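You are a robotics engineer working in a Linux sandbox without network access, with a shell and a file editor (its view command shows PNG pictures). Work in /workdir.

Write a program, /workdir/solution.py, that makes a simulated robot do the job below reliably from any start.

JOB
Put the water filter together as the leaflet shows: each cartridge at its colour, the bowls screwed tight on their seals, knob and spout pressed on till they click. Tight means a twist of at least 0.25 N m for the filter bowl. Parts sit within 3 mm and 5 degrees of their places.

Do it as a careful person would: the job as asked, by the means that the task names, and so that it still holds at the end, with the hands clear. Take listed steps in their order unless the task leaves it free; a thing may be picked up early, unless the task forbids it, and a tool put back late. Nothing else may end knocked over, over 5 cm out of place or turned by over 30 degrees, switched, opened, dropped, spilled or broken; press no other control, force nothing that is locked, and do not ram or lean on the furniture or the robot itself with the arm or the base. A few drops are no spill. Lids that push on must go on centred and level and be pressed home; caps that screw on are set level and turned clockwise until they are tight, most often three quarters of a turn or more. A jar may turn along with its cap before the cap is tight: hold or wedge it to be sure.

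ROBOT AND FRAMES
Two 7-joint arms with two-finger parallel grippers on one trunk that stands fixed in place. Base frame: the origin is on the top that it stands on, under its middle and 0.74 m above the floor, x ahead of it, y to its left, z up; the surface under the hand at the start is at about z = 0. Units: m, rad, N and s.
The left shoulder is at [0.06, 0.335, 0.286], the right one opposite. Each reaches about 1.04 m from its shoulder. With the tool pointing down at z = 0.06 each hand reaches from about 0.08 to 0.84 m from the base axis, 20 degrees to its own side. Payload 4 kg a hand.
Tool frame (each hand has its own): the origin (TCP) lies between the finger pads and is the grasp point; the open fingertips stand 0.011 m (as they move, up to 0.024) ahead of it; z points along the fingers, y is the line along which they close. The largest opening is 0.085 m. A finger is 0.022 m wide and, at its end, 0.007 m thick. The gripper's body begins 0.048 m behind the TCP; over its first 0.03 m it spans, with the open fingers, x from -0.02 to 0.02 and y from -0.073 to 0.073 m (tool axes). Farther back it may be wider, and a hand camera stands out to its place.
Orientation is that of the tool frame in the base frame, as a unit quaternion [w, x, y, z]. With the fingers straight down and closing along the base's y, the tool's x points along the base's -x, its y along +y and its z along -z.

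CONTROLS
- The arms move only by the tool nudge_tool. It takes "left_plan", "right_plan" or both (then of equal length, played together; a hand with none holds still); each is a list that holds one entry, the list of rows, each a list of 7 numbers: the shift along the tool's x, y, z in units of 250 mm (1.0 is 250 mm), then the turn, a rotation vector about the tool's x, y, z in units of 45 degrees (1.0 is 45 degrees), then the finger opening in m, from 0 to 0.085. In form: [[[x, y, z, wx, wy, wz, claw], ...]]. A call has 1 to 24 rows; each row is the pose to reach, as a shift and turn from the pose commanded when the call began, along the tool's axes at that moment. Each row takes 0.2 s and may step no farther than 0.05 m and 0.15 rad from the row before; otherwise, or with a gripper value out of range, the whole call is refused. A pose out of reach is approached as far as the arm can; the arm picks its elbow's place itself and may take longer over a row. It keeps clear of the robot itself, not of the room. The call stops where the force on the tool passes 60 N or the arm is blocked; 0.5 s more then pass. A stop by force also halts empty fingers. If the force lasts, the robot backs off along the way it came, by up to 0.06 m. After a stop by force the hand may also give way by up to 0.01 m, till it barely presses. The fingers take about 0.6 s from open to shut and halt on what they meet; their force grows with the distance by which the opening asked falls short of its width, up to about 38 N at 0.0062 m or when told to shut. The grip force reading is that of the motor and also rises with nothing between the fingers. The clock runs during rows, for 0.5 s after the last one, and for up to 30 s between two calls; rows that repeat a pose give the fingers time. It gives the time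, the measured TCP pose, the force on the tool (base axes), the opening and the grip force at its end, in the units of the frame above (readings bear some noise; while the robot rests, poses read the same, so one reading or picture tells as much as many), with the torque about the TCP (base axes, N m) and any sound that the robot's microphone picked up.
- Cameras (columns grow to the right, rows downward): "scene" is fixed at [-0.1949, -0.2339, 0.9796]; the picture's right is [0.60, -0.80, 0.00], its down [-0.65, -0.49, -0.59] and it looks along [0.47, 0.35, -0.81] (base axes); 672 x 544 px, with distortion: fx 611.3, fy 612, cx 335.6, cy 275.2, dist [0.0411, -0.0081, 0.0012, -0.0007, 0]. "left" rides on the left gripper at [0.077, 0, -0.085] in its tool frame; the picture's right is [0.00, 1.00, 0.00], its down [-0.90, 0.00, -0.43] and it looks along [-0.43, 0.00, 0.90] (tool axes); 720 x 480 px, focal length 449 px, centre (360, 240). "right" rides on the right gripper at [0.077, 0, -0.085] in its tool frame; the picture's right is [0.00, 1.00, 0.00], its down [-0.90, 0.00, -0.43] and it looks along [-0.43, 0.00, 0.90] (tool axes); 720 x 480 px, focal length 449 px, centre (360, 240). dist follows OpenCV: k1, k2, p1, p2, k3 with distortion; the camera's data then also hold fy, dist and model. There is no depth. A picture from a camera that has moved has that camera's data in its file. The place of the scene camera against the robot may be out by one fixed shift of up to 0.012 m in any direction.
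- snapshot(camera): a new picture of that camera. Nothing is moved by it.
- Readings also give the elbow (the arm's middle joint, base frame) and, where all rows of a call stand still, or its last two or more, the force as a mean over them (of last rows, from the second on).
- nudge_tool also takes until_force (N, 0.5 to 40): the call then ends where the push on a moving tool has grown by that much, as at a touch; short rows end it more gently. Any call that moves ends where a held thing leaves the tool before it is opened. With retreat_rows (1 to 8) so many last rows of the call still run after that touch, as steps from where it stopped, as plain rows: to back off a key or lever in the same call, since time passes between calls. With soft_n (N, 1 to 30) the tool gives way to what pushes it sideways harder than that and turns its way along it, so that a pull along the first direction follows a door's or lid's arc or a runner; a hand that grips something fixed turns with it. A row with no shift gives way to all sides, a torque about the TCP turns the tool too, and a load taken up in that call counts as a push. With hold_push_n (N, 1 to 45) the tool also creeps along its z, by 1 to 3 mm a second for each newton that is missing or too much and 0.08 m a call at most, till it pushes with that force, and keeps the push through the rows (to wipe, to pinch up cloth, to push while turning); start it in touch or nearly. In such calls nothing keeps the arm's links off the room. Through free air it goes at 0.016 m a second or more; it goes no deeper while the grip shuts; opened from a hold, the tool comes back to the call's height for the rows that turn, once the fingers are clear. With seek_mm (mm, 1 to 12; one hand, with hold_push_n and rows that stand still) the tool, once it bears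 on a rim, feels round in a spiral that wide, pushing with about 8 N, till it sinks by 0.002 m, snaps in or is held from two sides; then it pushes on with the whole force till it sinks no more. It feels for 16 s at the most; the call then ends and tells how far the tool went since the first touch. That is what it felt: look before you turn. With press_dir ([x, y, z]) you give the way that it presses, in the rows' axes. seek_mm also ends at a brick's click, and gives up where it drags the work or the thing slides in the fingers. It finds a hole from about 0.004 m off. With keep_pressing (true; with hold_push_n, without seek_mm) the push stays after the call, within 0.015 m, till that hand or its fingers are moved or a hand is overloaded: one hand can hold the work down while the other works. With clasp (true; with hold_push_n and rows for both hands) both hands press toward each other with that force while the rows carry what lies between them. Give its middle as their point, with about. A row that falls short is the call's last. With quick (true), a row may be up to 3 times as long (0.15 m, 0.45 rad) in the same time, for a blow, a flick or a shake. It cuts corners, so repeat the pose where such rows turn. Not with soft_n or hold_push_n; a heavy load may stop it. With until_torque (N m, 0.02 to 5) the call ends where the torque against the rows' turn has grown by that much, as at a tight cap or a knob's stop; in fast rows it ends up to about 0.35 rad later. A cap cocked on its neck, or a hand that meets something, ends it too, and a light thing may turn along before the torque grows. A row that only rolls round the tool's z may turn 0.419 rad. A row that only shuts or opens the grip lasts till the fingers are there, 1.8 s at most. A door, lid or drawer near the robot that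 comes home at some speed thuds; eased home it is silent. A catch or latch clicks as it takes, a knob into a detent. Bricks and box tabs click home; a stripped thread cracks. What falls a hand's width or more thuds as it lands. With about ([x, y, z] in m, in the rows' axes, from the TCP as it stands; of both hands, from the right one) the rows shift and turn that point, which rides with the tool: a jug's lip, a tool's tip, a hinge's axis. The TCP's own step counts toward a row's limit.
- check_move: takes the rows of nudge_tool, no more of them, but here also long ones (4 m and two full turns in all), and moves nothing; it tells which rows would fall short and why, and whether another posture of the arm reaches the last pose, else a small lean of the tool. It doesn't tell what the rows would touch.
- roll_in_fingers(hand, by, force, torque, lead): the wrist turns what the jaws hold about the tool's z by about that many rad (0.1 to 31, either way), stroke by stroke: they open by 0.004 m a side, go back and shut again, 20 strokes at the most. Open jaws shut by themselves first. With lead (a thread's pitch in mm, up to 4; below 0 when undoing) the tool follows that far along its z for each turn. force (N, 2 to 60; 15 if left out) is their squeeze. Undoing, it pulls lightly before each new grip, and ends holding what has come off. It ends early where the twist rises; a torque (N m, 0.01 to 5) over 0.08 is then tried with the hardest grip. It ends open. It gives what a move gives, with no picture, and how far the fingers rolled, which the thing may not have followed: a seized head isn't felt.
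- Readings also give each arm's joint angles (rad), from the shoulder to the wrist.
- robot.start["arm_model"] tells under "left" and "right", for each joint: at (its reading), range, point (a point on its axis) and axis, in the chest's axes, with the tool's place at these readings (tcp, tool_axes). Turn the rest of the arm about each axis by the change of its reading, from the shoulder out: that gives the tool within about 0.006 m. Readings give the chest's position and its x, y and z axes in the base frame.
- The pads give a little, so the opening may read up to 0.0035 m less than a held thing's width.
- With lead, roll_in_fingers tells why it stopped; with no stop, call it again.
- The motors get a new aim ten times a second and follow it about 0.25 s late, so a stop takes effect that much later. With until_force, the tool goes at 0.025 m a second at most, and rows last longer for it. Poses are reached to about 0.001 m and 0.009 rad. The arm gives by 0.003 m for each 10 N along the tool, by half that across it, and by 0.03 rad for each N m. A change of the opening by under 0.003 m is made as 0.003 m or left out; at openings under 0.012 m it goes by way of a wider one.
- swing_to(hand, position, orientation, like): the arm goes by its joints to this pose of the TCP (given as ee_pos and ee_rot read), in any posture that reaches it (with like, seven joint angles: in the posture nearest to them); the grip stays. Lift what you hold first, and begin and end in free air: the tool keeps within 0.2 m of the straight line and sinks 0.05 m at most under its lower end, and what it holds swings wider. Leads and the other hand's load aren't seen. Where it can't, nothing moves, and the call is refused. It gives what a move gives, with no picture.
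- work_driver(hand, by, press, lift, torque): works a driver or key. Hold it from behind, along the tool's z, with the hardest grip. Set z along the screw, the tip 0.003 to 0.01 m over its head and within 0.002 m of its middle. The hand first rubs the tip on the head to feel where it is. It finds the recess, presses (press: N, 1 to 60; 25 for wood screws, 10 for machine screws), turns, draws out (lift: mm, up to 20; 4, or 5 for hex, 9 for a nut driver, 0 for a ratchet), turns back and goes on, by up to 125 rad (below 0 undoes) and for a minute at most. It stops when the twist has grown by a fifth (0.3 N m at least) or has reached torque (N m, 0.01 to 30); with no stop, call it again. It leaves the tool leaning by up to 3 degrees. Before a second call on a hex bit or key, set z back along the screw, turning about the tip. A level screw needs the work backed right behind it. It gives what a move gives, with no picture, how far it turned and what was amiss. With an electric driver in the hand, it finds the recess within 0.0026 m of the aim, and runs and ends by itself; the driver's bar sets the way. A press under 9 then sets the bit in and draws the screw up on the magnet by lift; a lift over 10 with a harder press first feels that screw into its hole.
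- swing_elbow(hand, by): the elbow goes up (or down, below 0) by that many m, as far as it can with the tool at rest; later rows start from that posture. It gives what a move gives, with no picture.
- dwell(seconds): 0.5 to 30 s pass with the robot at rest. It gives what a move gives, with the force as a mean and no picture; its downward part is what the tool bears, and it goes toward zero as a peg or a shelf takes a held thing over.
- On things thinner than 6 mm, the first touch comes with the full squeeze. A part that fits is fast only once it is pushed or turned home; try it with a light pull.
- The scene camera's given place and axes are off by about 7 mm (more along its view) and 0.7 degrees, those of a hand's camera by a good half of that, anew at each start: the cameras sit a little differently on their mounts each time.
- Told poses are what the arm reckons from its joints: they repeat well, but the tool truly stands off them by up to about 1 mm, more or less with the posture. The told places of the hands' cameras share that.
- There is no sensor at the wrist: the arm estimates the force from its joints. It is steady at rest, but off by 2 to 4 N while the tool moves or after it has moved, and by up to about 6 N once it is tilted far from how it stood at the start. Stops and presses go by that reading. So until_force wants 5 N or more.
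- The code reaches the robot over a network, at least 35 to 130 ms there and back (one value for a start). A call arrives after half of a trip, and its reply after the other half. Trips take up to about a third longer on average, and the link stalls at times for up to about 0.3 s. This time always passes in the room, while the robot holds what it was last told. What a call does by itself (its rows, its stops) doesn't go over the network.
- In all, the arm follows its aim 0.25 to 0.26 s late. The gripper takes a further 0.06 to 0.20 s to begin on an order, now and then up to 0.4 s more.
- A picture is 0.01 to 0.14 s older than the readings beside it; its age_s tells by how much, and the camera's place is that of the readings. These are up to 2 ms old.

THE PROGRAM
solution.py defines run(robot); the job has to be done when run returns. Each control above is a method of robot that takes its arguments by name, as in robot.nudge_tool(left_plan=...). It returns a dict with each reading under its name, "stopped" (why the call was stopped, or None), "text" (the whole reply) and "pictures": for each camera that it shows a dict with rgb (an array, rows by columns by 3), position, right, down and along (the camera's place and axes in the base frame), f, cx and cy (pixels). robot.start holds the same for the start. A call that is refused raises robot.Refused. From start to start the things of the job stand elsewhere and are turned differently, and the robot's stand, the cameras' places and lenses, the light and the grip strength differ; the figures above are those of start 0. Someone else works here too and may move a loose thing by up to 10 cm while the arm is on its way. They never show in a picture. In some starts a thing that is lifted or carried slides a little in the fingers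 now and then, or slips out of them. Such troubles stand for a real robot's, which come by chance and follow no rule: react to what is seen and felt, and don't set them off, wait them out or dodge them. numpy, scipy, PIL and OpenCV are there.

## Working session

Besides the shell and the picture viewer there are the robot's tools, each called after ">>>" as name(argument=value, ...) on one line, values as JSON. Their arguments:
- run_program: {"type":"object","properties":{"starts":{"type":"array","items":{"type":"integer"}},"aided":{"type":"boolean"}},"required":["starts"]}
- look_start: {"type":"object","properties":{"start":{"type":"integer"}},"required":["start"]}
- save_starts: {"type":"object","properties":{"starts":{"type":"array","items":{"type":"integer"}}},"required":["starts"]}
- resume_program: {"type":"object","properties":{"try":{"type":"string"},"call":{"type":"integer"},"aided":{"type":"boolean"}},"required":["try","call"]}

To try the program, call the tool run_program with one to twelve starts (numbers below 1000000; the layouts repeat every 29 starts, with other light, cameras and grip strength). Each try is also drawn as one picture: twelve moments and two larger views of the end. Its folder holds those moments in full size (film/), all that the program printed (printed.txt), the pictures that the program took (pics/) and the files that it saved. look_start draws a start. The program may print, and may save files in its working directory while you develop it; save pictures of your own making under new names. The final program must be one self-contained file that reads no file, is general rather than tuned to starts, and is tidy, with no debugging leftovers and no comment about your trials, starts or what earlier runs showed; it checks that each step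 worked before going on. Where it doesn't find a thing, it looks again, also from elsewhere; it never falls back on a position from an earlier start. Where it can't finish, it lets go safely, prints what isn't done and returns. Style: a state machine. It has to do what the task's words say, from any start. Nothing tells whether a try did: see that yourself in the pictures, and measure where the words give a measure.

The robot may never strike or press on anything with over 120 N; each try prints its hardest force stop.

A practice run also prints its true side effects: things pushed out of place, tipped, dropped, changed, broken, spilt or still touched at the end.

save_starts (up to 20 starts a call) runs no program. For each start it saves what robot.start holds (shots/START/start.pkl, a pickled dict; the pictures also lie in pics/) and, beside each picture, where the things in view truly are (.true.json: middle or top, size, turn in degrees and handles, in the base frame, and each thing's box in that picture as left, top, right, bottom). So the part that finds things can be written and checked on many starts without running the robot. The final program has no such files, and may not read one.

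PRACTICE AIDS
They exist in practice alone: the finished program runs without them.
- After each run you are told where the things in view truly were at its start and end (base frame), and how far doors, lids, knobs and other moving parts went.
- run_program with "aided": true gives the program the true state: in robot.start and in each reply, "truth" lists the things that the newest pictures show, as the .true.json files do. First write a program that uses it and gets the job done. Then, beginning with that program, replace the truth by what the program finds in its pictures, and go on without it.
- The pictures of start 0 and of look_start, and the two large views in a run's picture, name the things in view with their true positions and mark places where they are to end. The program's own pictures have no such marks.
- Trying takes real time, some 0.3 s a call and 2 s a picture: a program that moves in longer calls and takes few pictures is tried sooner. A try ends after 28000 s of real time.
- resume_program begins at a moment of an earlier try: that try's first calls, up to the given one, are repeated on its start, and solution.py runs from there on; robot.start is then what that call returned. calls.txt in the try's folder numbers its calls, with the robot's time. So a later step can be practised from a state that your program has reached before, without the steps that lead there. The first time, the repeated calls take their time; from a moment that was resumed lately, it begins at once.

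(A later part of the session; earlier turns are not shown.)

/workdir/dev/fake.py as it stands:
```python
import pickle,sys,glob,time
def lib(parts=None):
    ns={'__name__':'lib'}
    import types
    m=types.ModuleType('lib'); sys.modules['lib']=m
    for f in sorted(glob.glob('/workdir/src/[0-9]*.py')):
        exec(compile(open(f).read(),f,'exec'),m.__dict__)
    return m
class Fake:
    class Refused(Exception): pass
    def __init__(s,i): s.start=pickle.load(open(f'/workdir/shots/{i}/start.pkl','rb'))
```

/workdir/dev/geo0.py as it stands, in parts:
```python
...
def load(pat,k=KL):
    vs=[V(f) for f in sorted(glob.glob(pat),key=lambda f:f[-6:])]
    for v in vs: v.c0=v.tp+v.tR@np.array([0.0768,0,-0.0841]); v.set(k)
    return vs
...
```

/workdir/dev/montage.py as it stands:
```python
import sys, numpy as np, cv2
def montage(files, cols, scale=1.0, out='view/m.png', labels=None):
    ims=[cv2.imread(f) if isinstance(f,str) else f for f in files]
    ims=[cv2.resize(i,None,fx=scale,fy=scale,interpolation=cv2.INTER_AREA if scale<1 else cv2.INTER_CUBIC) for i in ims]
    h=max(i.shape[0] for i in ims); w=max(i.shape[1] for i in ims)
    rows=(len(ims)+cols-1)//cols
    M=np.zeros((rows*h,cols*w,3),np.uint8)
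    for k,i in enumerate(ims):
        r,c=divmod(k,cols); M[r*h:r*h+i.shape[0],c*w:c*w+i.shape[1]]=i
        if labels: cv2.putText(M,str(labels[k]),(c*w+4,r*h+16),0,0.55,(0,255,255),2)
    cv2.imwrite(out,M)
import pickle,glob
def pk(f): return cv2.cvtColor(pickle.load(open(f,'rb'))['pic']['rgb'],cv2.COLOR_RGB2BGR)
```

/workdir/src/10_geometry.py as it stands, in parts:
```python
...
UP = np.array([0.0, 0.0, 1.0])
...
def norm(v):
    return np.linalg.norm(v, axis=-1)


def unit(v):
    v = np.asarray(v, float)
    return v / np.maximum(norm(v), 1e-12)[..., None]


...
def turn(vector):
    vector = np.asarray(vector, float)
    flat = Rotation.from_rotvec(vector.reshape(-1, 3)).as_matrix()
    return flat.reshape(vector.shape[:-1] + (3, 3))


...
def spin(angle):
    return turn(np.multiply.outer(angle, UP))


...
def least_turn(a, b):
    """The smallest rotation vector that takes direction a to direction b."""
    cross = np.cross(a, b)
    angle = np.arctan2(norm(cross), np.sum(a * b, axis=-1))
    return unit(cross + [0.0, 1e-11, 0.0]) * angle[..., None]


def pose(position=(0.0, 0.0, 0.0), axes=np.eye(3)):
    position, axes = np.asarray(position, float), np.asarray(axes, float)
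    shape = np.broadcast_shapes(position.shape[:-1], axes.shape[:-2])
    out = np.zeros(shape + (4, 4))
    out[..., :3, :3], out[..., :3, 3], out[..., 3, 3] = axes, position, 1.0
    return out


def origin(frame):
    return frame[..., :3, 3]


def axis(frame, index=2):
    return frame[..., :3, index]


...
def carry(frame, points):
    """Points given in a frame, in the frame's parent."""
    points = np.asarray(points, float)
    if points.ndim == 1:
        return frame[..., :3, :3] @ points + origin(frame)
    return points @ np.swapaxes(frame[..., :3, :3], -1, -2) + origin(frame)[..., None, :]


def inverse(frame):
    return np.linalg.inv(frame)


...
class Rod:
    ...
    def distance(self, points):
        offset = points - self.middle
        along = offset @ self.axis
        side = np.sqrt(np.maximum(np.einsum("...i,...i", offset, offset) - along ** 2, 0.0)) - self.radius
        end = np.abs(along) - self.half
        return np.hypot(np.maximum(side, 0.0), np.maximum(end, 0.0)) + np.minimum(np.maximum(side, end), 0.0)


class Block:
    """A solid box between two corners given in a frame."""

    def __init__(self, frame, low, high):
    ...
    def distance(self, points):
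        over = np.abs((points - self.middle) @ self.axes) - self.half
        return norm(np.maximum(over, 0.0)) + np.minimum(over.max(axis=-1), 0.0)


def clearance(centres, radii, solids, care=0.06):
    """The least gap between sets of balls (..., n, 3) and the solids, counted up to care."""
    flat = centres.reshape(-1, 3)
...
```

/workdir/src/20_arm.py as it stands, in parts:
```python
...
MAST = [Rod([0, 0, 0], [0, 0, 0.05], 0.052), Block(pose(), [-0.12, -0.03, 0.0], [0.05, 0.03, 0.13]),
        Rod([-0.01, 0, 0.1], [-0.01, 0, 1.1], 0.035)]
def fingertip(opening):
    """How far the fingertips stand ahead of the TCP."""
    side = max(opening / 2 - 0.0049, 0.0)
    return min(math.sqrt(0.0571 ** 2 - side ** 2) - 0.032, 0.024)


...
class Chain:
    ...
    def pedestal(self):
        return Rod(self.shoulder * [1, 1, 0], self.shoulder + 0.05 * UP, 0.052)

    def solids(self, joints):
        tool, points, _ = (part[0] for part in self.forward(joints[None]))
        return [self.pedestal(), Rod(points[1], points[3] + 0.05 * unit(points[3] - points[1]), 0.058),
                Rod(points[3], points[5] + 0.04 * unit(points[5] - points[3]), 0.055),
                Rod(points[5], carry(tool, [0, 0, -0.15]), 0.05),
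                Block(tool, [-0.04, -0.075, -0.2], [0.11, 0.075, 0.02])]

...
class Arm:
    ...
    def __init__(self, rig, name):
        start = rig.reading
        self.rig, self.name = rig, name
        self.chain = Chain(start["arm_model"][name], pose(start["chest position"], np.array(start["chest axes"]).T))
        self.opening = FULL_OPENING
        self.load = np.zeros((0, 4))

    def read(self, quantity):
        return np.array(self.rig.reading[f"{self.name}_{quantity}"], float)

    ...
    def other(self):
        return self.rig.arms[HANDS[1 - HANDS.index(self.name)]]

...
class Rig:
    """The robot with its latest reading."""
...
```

View /workdir/view/m.png

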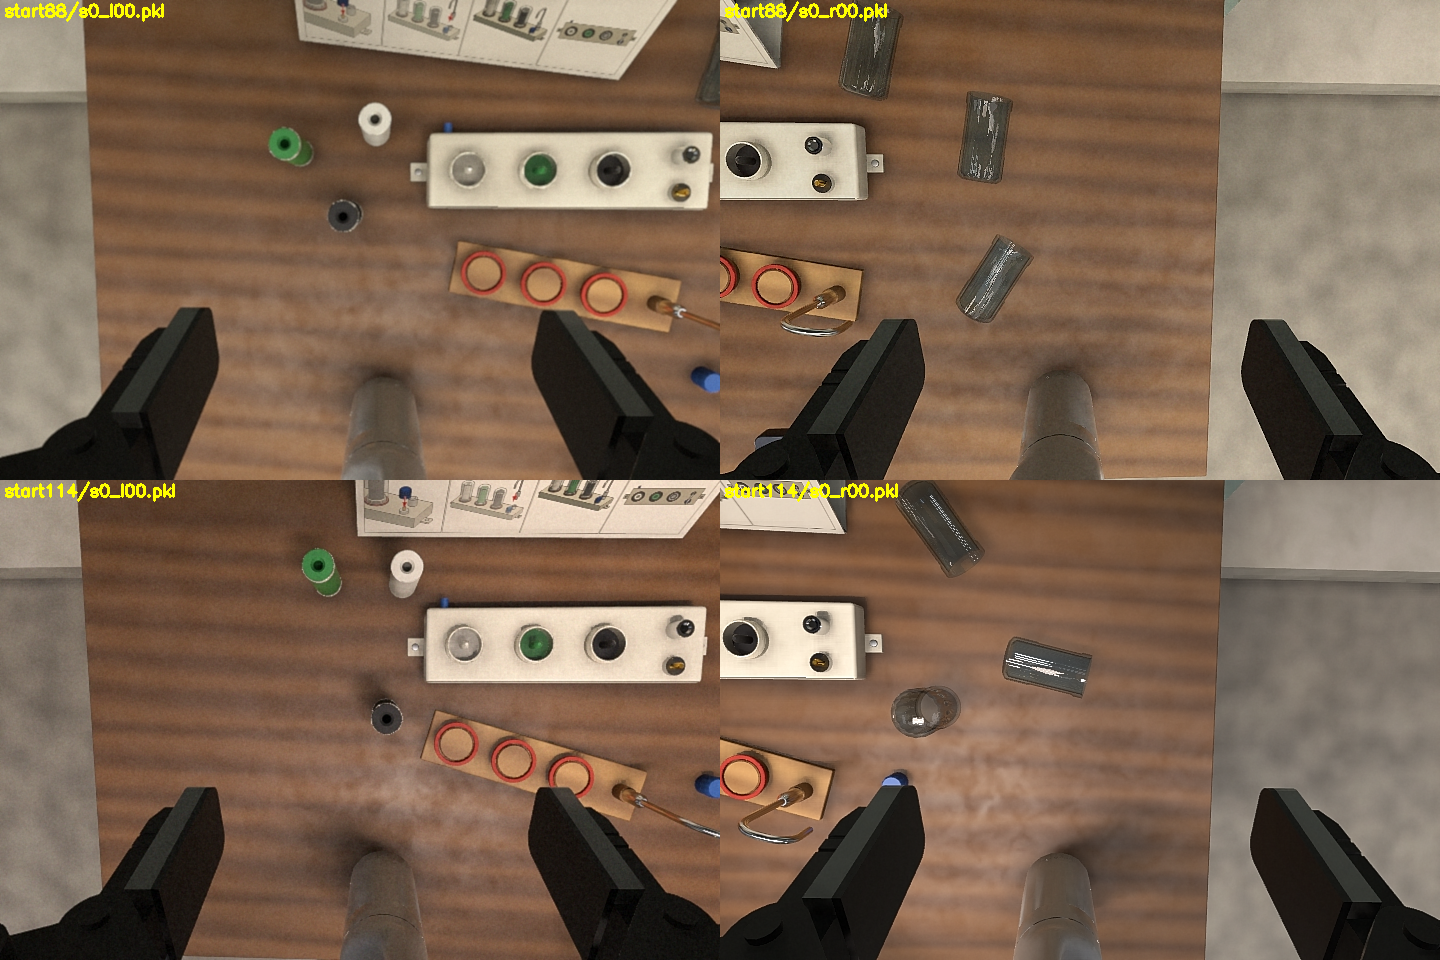

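```bash
cd /workdir; cat > dev/m1.py <<'E'
import sys; sys.path.insert(0,'dev')
from montage import *
import pickle
def pk2(f):
    d=pickle.load(open(f,'rb')); p=d['pic'] if 'pic' in d else d
    return cv2.cvtColor(p['rgb'],cv2.COLOR_RGB2BGR)
fs=['runs/003_start0/bowl0.pkl','runs/003_start0/bowl1.pkl','runs/018_start58/bowlC_r00.pkl','runs/018_start58/bowlD_r00.pkl','runs/005_start0/cartA0_l00.pkl','runs/005_start0/cartC0_l00.pkl','runs/005_start0/cartD1_l00.pkl','runs/004_start0/head_l03.pkl','runs/004_start0/board_l12.pkl']
montage([pk2(f) for f in fs],3,0.8,'view/m.png',[f[5:] for f in fs])
E
python dev/m1.py
```

```text
(no output)
```

View /workdir/view/m.png

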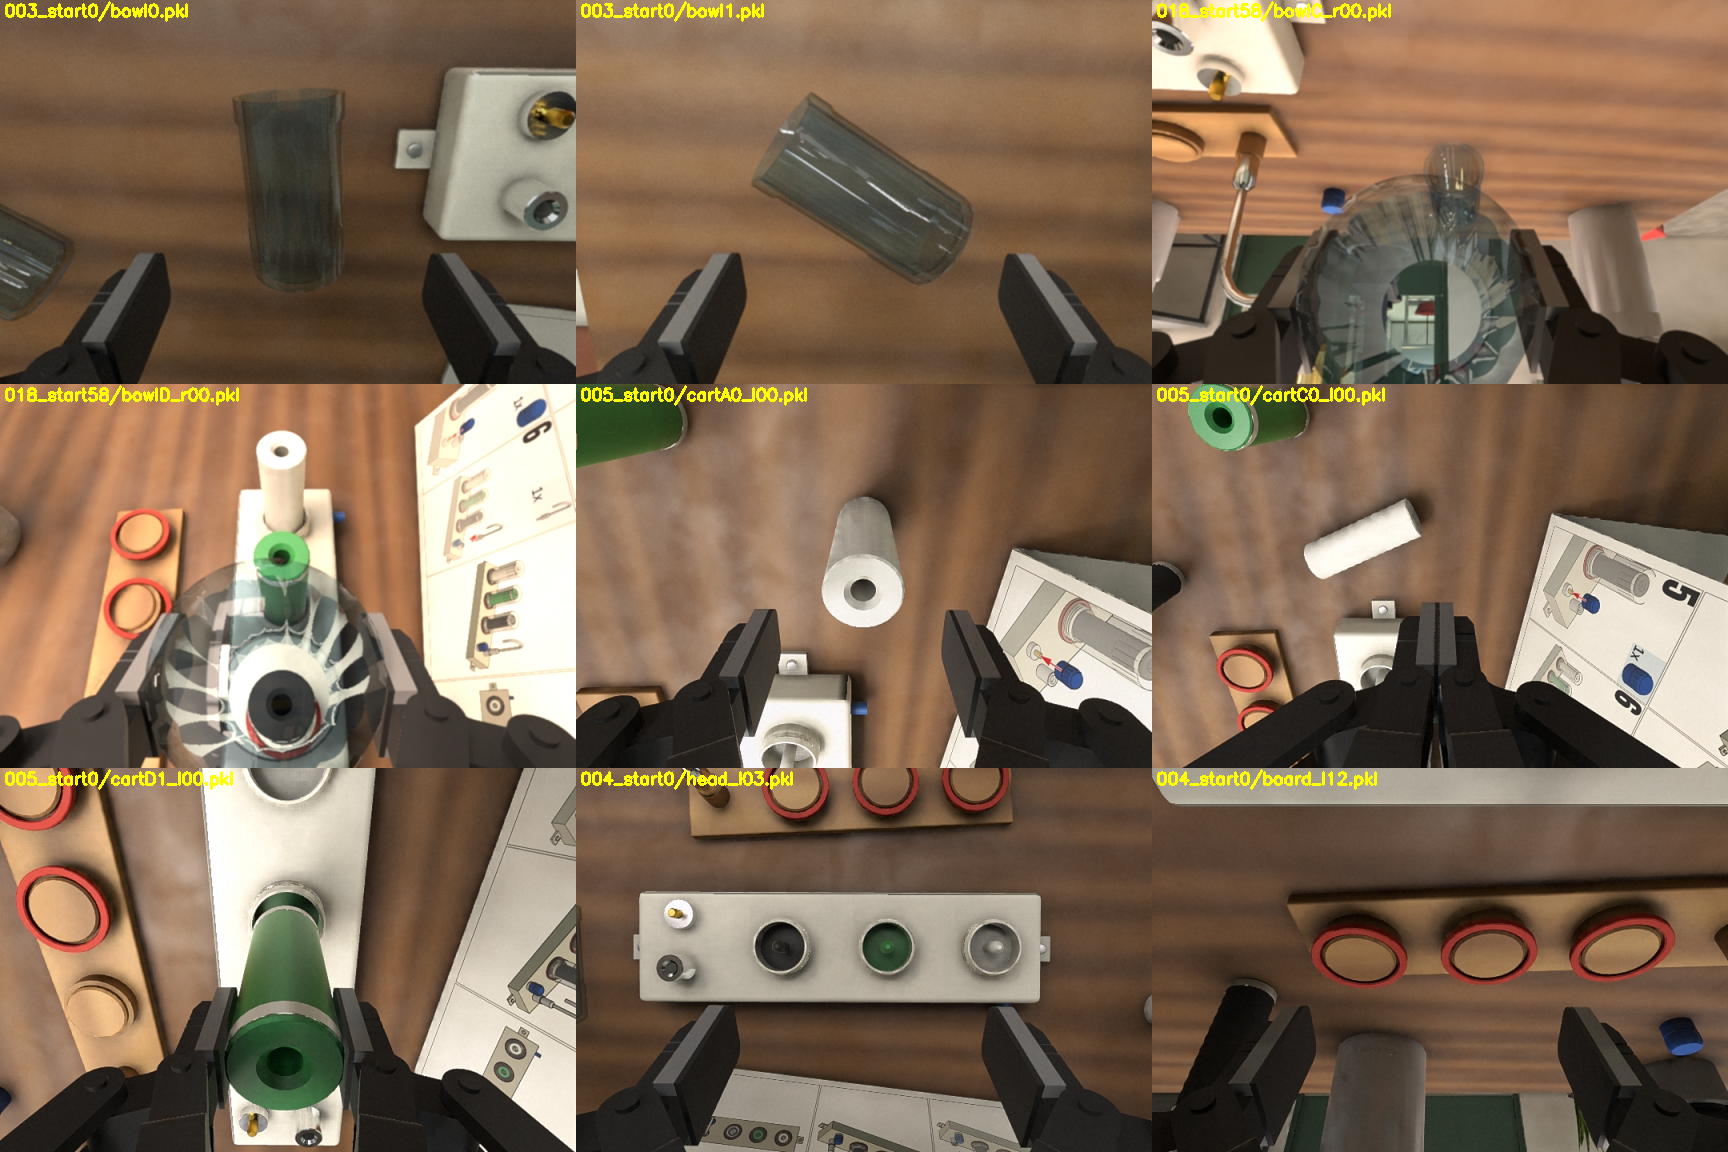

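```bash
cd /workdir; cat > dev/col.py <<'E'
import sys,glob,pickle; sys.path.insert(0,'dev')
from fake import lib
m=lib(); globals().update(m.__dict__)
import collections
S=collections.defaultdict(list)
for d in sorted(glob.glob('runs/025_*')):
  for f in sorted(glob.glob(d+'/s[02]_*.pkl')):
    D=pickle.load(open(f,'rb')); p=D['pic']; R=np.array([p['right'],p['down'],p['along']]).T
    img=np.log(cv2.GaussianBlur(p['rgb'].astype(np.float32),(0,0),1.0)+6)
    F=np.stack([img[...,0]-img[...,1],img[...,2]-img[...,1],img.mean(2)],-1)
    c=F[40:300,120:600].reshape(-1,3); w=c[(c[:,0]-c[:,1])>0.4]; ref=np.median(w,0)
    S['ref'].append(ref[None]); S['wood'].append((w-ref)[::200])
    def samp(X):
        Y=(X-p['position'])@R; uv=Y[:,:2]/Y[:,2:]*p['f']+[p['cx'],p['cy']]
        ok=(uv[:,0]>2)&(uv[:,0]<718)&(uv[:,1]>2)&(uv[:,1]<300); uv=uv[ok].astype(int)
        return F[uv[:,1],uv[:,0]]-ref
    for t in D['truth']:
        c=np.array(t['centre']); n=t['name']
        if 'cartr' in n: S[n].append(samp(c+np.linspace(-.04,.04,9)[:,None]*UP+np.random.randn(9,3)*.003))
        if 'knob' in n: S[n].append(samp(c+np.random.randn(9,3)*.002))
        if 'bowl' in n:
            a=np.radians(t['yaw']-90); ax=np.array([np.cos(a),np.sin(a),0]) if t['tilt']==90 else UP
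            S[n+str(t['tilt'])].append(samp(c+np.linspace(-.04,.04,30)[:,None]*ax+np.random.uniform(-1,1,(30,3))*.012))
        if 'seal' in n:
            a=np.linspace(0,6.28,200); q=samp(c+.027*np.stack([np.cos(a),np.sin(a),0*a],1))
            if len(q)>50: S[n].append(q[np.argsort(-q[:,0])[:40]])
            S['board'].append(samp(c+np.random.randn(9,3)*.003))
for k,v in S.items():
    v=np.concatenate(v); print('%-18s'%k,len(v),*[np.percentile(v[:,i],[2,15,50,85,98]).round(2).tolist() for i in range(3)])
E
python dev/col.py; cat > dev/m1.py <<'E'
import sys; sys.path.insert(0,'dev')
from montage import *
fs=['shots/%d/pics/000_scene.png'%i for i in range(29)]
import os
fs=[glob.glob('shots/%d/pics/*scene.png'%i)[0] for i in range(29)]
montage(fs,6,0.4,'view/m.png',list(range(29)))
E
python dev/m1.py
```

```text
ref                48 [0.24, 0.25, 0.29, 0.31, 0.32] [-0.3, -0.3, -0.28, -0.25, -0.24] [4.39, 4.5, 4.64, 4.8, 4.95]
wood               19692 [-0.07, -0.04, -0.0, 0.03, 0.06] [-0.11, -0.05, 0.0, 0.05, 0.09] [-0.48, -0.18, -0.0, 0.17, 0.38]
board              554 [-0.09, -0.06, -0.03, -0.01, 0.02] [-0.17, -0.13, -0.07, -0.03, -0.0] [0.16, 0.27, 0.41, 0.53, 0.6]
white cartridge    249 [-0.29, -0.26, -0.22, -0.2, -0.17] [0.05, 0.13, 0.17, 0.2, 0.25] [-0.71, 0.11, 0.45, 0.84, 0.96]
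rubber seal        3440 [0.05, 0.47, 0.55, 0.63, 0.73] [-0.17, -0.03, 0.07, 0.11, 0.13] [-0.8, -0.3, -0.05, 0.09, 0.19]
green cartridge    154 [-1.36, -1.0, -0.86, -0.68, -0.33] [-0.67, -0.46, -0.4, -0.18, 0.07] [-1.69, -0.76, -0.44, 0.12, 0.38]
black cartridge    212 [-0.27, -0.25, -0.22, -0.19, -0.14] [0.08, 0.16, 0.2, 0.24, 0.27] [-2.35, -1.22, -0.84, -0.26, 0.29]
filter bowl90      2132 [-0.35, -0.31, -0.27, -0.23, -0.16] [0.08, 0.14, 0.21, 0.26, 0.3] [-0.63, -0.43, -0.17, 0.21, 0.58]
tap knob           132 [-0.74, -0.6, -0.55, -0.43, -0.41] [0.5, 0.54, 0.65, 0.69, 0.79] [-0.54, 0.17, 0.36, 0.41, 0.58]
filter bowl91      82 [-0.29, -0.27, -0.25, -0.2, -0.03] [0.02, 0.08, 0.17, 0.19, 0.22] [-0.44, -0.39, -0.32, -0.27, -0.12]
filter bowl0       192 [-0.28, -0.22, -0.17, -0.12, -0.04] [0.02, 0.09, 0.14, 0.19, 0.24] [-0.58, -0.29, -0.12, 0.07, 0.76]
```

View /workdir/view/m.png

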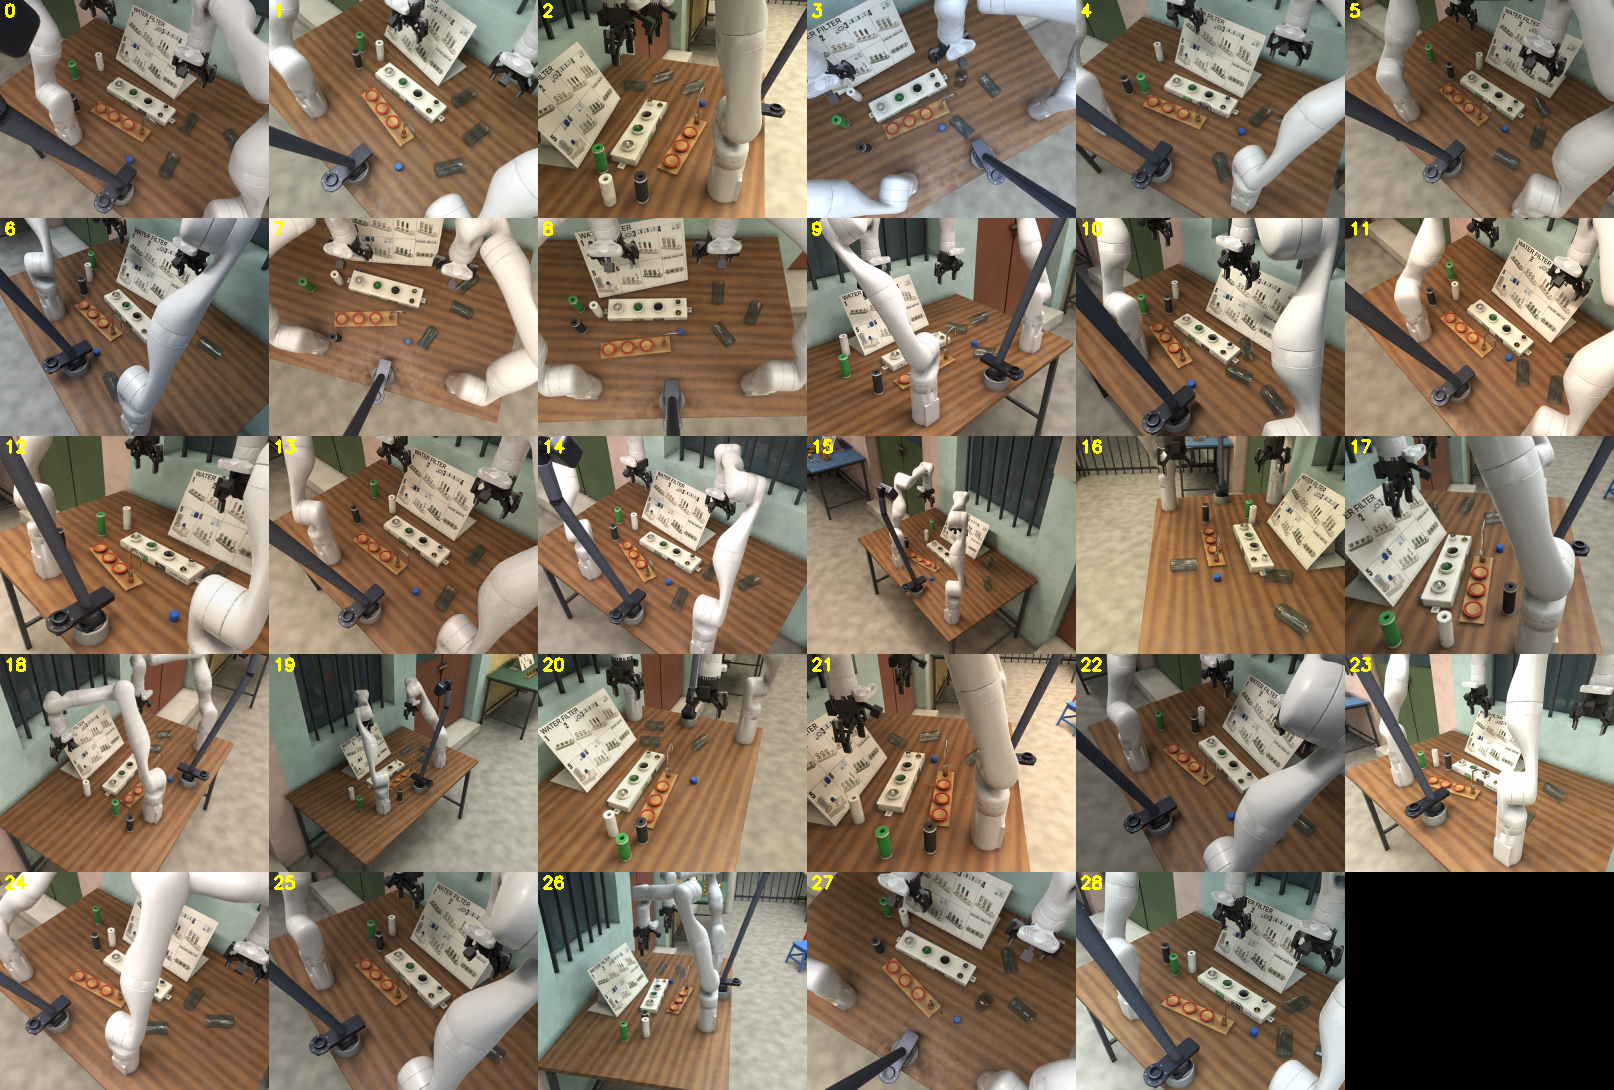

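```bash
cd /workdir; cat > src/30_views.py <<'E'
# ---------------------------------------------------------------- pictures

def ramp(value, low, high):
    return np.clip((value - low) / (high - low), 0.0, 1.0)


def sample(image, pixels):
    """The picture's values at any stack of pixels; zero outside."""
    flat = np.clip(pixels.reshape(-1, 2), -9.0, 9999.0).astype(np.float32)
    grid = np.resize(flat, (len(flat) // 512 + 1, 512, 2))
    values = cv2.remap(image, grid, None, cv2.INTER_LINEAR)
    return values.reshape((-1,) + image.shape[2:])[:len(flat)].reshape(pixels.shape[:-1] + image.shape[2:])


def finger_hulls(opening):
    """Corner points, in the tool's frame, of the fingers and the links that carry them."""
    tip, half = fingertip(opening), opening / 2
    pad = [(0.0115, half + out, tip - back) for out in (-0.001, 0.0085) for back in (-0.001, 0.04)]
    back = [(0.0135, half + out, tip - back) for out, back in ((0.0, 0.036), (0.009, 0.012), (0.024, 0.04), (0.0, 0.05))]
    link = [(0.02, half + 0.026, tip - 0.036), (0.02, half - 0.004, tip - 0.036), (0.02, 0.005, -0.062),
            (0.02, 0.075, -0.055)]
    return [np.array([(a * x, b * y, z) for x, y, z in hull for a in (-1, 1)])
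            for hull in (pad, back, link) for b in (-1, 1)]


class View:
    """One picture of a hand's camera, sorted into colours against the wood of the table."""

    def __init__(self, picture, arm):
        axes = Rotation.from_matrix(np.array([picture[key] for key in ("right", "down", "along")]).T).as_matrix()
        self.told, self.arm, self.tool, self.opening = pose(picture["position"], axes), arm, arm.tool, arm.width
        self.focal, self.centre = picture["f"], np.array([picture["cx"], picture["cy"]]) - 0.5
        self.robot = MAST + [arm.chain.pedestal()] + arm.other.chain.solids(arm.other.joints)
        self.rgb = cv2.GaussianBlur(picture["rgb"].astype(np.float32), (0, 0), 0.7)
        logs = np.log(cv2.GaussianBlur(self.rgb, (0, 0), 0.7) + 6)
        tints = np.dstack([logs[..., 0] - logs[..., 1], logs[..., 2] - logs[..., 1], logs.mean(axis=2)])
        some = tints[::4, ::4].reshape(-1, 3)
        wooden = some[(some[:, 0] - some[:, 1] > 0.38) & (np.abs(some[:, 0] + some[:, 1]) < 0.2)]
        reds, blues, self.light = np.moveaxis(tints - np.median(wooden if len(wooden) else some, axis=0), 2, 0)
        self.layers = {"red": ramp(reds + blues, 0.15, 0.45) * ramp(reds, 0.1, 0.2),
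                       "green": ramp(-reds - blues, 0.2, 0.6), "blue": ramp(blues - reds, 0.62, 0.9)}
        self.layers["blue"] *= 1 - self.layers["green"]
        plain = 1 - np.max(list(self.layers.values()), axis=0)
        self.layers["grey"] = plain * ramp(blues - reds, 0.09, 0.24)
        self.layers["white"] = self.layers["grey"] * ramp(self.light, -0.1, 0.2)
        self.layers["wood"] = plain - self.layers["grey"]
        self.layers["pale wood"] = self.layers["wood"] * ramp(self.light, 0.1, 0.3)

    @property
    def camera(self):
        return self.told @ self.arm.lens

    def pixels(self, seen):
        """The pixels of points given in the camera's frame."""
        return seen[..., :2] / np.maximum(seen[..., 2:], 0.005) * self.focal + self.centre

    def project(self, points):
        return self.pixels(carry(inverse(self.camera), points))

    def at_height(self, pixels, height):
        """The points at that height that the pixels show."""
        rays = np.column_stack([(pixels - self.centre) / self.focal, np.ones(len(pixels))]) @ self.camera[:3, :3].T
        return origin(self.camera) + rays * (height - self.camera[2, 3]) / np.minimum(rays[:, 2:], -0.05)

    def clear(self, solids=()):
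        """One where neither the robot nor any of the solids is in the picture, else zero."""
        mask = np.ones(self.light.shape, np.float32)
        hulls = [carry(self.tool, hull) for hull in finger_hulls(self.opening)]
        for hull in hulls + [solid.corners() for solid in self.robot + list(solids)]:
            seen = carry(inverse(self.camera), hull)
            front, behind = seen[seen[:, 2] > 0.01], seen[seen[:, 2] <= 0.01]
            shares = (front[:, None, 2:] - 0.01) / (front[:, None, 2:] - behind[:, 2:])
            seen = np.vstack([front, (front[:, None] + shares * (behind - front[:, None])).reshape(-1, 3)])
            if len(seen):
                cv2.fillConvexPoly(mask, cv2.convexHull(np.clip(self.pixels(seen), -3e4, 3e4).astype(np.int32)), 0.0)
        return cv2.erode(mask, np.ones((7, 7), np.uint8), borderValue=0.0)

E
python - <<'E'
import re
s=open('/workdir/src/10_geometry.py').read()
s=s.replace('''        return np.hypot(np.maximum(side, 0.0), np.maximum(end, 0.0)) + np.minimum(np.maximum(side, end), 0.0)
''','''        return np.hypot(np.maximum(side, 0.0), np.maximum(end, 0.0)) + np.minimum(np.maximum(side, end), 0.0)

    def corners(self):
        ring = self.radius * axis(spin(np.arange(16) * np.pi / 8), 0)
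        return carry(along(self.middle, self.axis), np.vstack([ring - self.half * UP, ring + self.half * UP]))
''')
s=s.replace('''        along = offset @ self.axis
        side = np.sqrt(np.maximum(np.einsum("...i,...i", offset, offset) - along ** 2, 0.0)) - self.radius
        end = np.abs(along) - self.half
''','''        height = offset @ self.axis
        side = np.sqrt(np.maximum(np.einsum("...i,...i", offset, offset) - height ** 2, 0.0)) - self.radius
        end = np.abs(height) - self.half
''')
s=s.replace('''        return norm(np.maximum(over, 0.0)) + np.minimum(over.max(axis=-1), 0.0)
''','''        return norm(np.maximum(over, 0.0)) + np.minimum(over.max(axis=-1), 0.0)

    def corners(self):
        return self.middle + (np.array(list(itertools.product((-1, 1), repeat=3))) * self.half) @ self.axes.T
''')
s=s.replace('''def origin(frame):''','''def along(position, direction):
    """A pose whose z axis points in the direction."""
    return pose(position, turn(least_turn(UP, unit(direction))))


def origin(frame):''')
open('/workdir/src/10_geometry.py','w').write(s)
s=open('/workdir/src/20_arm.py').read()
s=s.replace('''        self.load = np.zeros((0, 4))
''','''        self.load = np.zeros((0, 4))
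        self.lens = pose()
''')
open('/workdir/src/20_arm.py','w').write(s)
E
cat > dev/data.py <<'E'
import sys,glob,pickle,os,time; sys.path.insert(0,'/workdir/dev')
from fake import lib,Fake
from montage import montage
m=lib(); globals().update({k:v for k,v in m.__dict__.items() if not k.startswith('__')})
def rig_of(start):
    class R: 
        class Refused(Exception): pass
    r=R(); r.start=start; return Rig(r)
def rig_for(d):
    n=int(d.rstrip('/').split('start')[-1]); f=d+'/start.pkl'
    return rig_of(pickle.load(open(f if os.path.exists(f) else '/workdir/shots/%d/start.pkl'%(n%29),'rb')))
def load(rig,f):
    D=pickle.load(open(f,'rb')); hand='left' if f[-7]=='l' else 'right'
    rig.reading={**rig.reading,**D['last']}
    v=View(D['pic'],rig.arms[hand]); v.truth=D.get('truth') or []; v.raw=D['pic']['rgb']; v.name=f.split('/')[-1][:-4]
    return v
def bgr(v): return cv2.cvtColor(v.raw,cv2.COLOR_RGB2BGR)
def layers(v,solids=()):
    L=v.layers; im=np.zeros(v.raw.shape,np.float32)
    for k,c in (('red',(0,0,255)),('green',(0,255,0)),('blue',(255,0,0)),('grey',(130,130,130)),('white',(125,125,125)),('pale wood',(0,90,130))): im+=L[k][...,None]*np.array(c,np.float32)
    c=v.clear(solids); im[c==0]=im[c==0]*.5+np.array([70,0,70]); return np.clip(im,0,255).astype(np.uint8)
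def dots(im,uv,col=(255,0,255),sc=1):
    for u in np.reshape(uv,(-1,2)):
        if np.all(np.abs(u)<5000): cv2.circle(im,(int(round((u[0]+.5)*sc-.5)),int(round((u[1]+.5)*sc-.5))),0 if sc==1 else 1,col,-1)
    return im
E
cat > dev/v1.py <<'E'
from data import *
ims=[]
for d,n in [('025_start114','s0_r00'),('025_start107','s2_l00'),('025_start103','s0_r00'),('025_start90','s2_r00'),('005_start0','fing00_l00'),('005_start0','fing34_l00'),('005_start0','fing58_l00'),('018_start58','bowlD_r00'),('023_start58','mast1_r00')]:
    r=rig_for('/workdir/runs/'+d); t=time.time(); v=load(r,'/workdir/runs/%s/%s.pkl'%(d,n))
    if d.endswith('start0'): v.arm.lens=pose([0.0003,0.0046,-0.0053],turn([-0.0036,0.0019,-0.0034]))
    ims.append(layers(v))
print(time.time()-t)
montage(ims,3,0.75,'/workdir/view/m.png')
E
cd dev; python v1.py; python - <<'E'
import json,glob
for i in (0,16,20,7):
    d=json.load(open(glob.glob('/workdir/shots/%d/pics/*scene.true.json'%i)[0]))
    d=d if isinstance(d,list) else d.get('things',d)
    print(i,[t for t in d if not any(k in t['name'] for k in('cart','seal','bowl','knob','spout'))])
E
```

```text
0.03234577178955078
0 [{'name': 'leaflet', 'centre': [0.627, 0.27, 0.133], 'size': [0.42, 0.193, 0.265], 'yaw': -97.0, 'tilt': 0, 'foot_top_z': [0.0, 0.265], 'box': [288, 10, 494, 249]}, {'name': 'parts board', 'centre': [0.249, 0.208, 0.016], 'size': [0.3, 0.072, 0.032], 'yaw': -87.0, 'tilt': 0, 'foot_top_z': [0.0, 0.032], 'box': [226, 253, 379, 357]}]
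16 [{'name': 'leaflet', 'centre': [0.523, 0.31, 0.133], 'size': [0.42, 0.193, 0.265], 'yaw': 3.0, 'tilt': 0, 'foot_top_z': [0.0, 0.265], 'box': [478, 90, 680, 338]}, {'name': 'parts board', 'centre': [0.516, -0.133, 0.016], 'size': [0.3, 0.072, 0.032], 'yaw': 1.0, 'tilt': 0, 'foot_top_z': [0.0, 0.032], 'box': [311, 231, 374, 329]}]
20 [{'name': 'leaflet', 'centre': [0.484, -0.302, 0.133], 'size': [0.42, 0.193, 0.265], 'yaw': 179.0, 'tilt': 0, 'foot_top_z': [0.0, 0.265], 'box': [-8, 83, 246, 349]}, {'name': 'parts board', 'centre': [0.613, 0.074, 0.016], 'size': [0.3, 0.072, 0.032], 'yaw': -177.0, 'tilt': 0, 'foot_top_z': [0.0, 0.032], 'box': [241, 293, 350, 441]}]
7 [{'name': 'leaflet', 'centre': [0.629, 0.124, 0.133], 'size': [0.42, 0.193, 0.265], 'yaw': -79.0, 'tilt': 0, 'foot_top_z': [0.0, 0.265], 'box': [203, -3, 437, 122]}, {'name': 'parts board', 'centre': [0.232, 0.154, 0.016], 'size': [0.3, 0.072, 0.032], 'yaw': -73.0, 'tilt': 0, 'foot_top_z': [0.0, 0.032], 'box': [163, 232, 321, 274]}]
```

View /workdir/view/m.png

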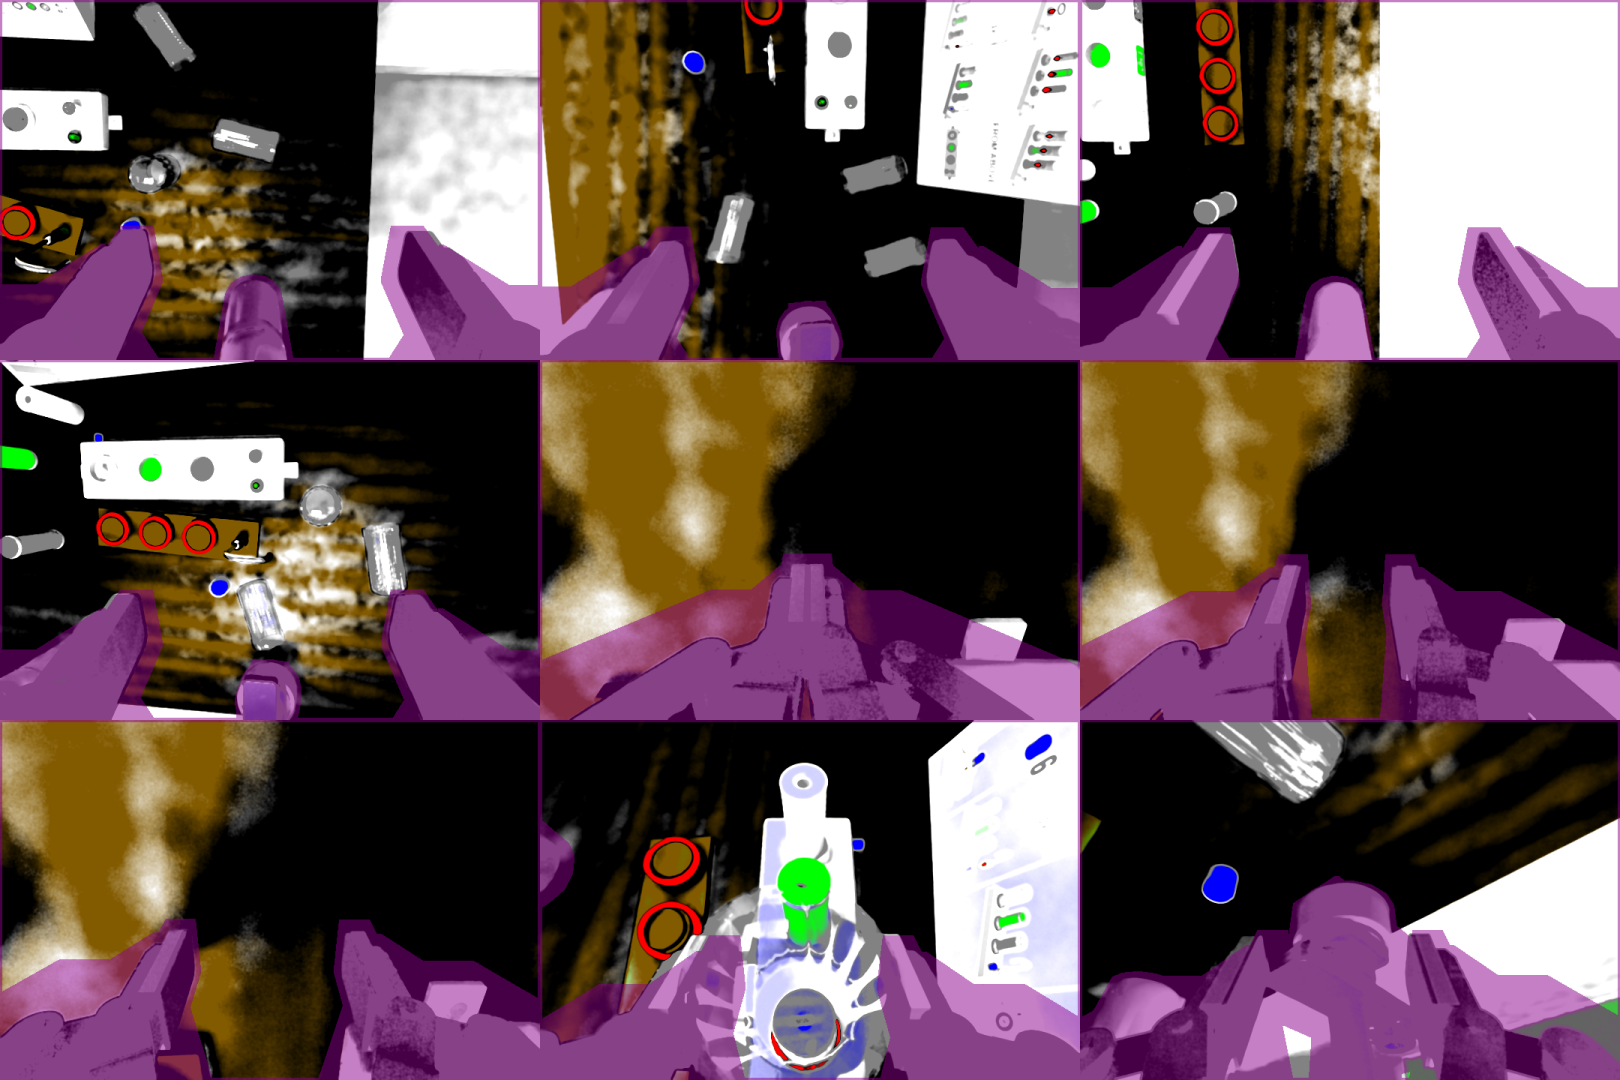

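```bash
cd /workdir; python - <<'E'
s=open('/workdir/src/30_views.py').read()
a=s.index("        logs = np.log(cv2"); b=s.index("    @property\n    def camera")
s=s[:a]+'''        self.light, self.layers = colour_layers(cv2.GaussianBlur(self.rgb, (0, 0), 0.7) + 6)

'''+s[b:]
s=s.replace('''class View:
    """One picture of a hand's camera, sorted into colours against the wood of the table."""
''','''def colour_layers(rgb):
    """Brightness against the table's wood, and for each colour how far each pixel has it (0 to 1)."""
    red, green, blue = np.moveaxis(np.log(rgb), 2, 0)
    tints = np.dstack([red - blue, red + blue - 2 * green, (red + green + blue) / 3, rgb[..., 0] - 1.16 * rgb[..., 2]])
    some = tints[::4, ::4].reshape(-1, 4)
    wooden = some[(some[:, 0] > 0.38) & (np.abs(some[:, 1]) < 0.2)]
    wood = np.median(wooden, axis=0) if len(wooden) > 200 else np.array([0.57, 0.0, 4.6, 50.0], np.float32)
    cold, purple, light = (wood[0] - tints[..., 0]) / (wood[0] - 0.15), tints[..., 1] - wood[1], tints[..., 2] - wood[2]
    layers = {"red": ramp(purple, 0.15, 0.45) * ramp(-cold, 0.0, 0.3),
              "green": ramp(-purple, 0.2, 0.6) * ramp(green - red, -0.05, 0.1)}
    layers["blue"] = ramp(blue - red, 0.1, 0.35) * (1 - layers["green"])
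    plain = 1 - np.max(list(layers.values()), axis=0)
    layers["grey"] = plain * ramp(cold, 0.2, 0.55) * ramp(tints[..., 3] / wood[3], 0.6, 0.35)
    layers["white"], layers["wood"] = layers["grey"] * ramp(light, -0.1, 0.2), plain - layers["grey"]
    layers["pale wood"] = layers["wood"] * ramp(light, 0.1, 0.3)
    return light, layers


class View:
    """One picture of a hand's camera."""
''')
open('/workdir/src/30_views.py','w').write(s)
E
cd dev; sed -i "s/('005_start0','fing00_l00'),('005_start0','fing34_l00'),('005_start0','fing58_l00')/('025_start90','s0_r00'),('025_start111','s2_r00'),('025_start97','s2_l00')/" v1.py; python v1.py
```

```text
0.032108306884765625
```

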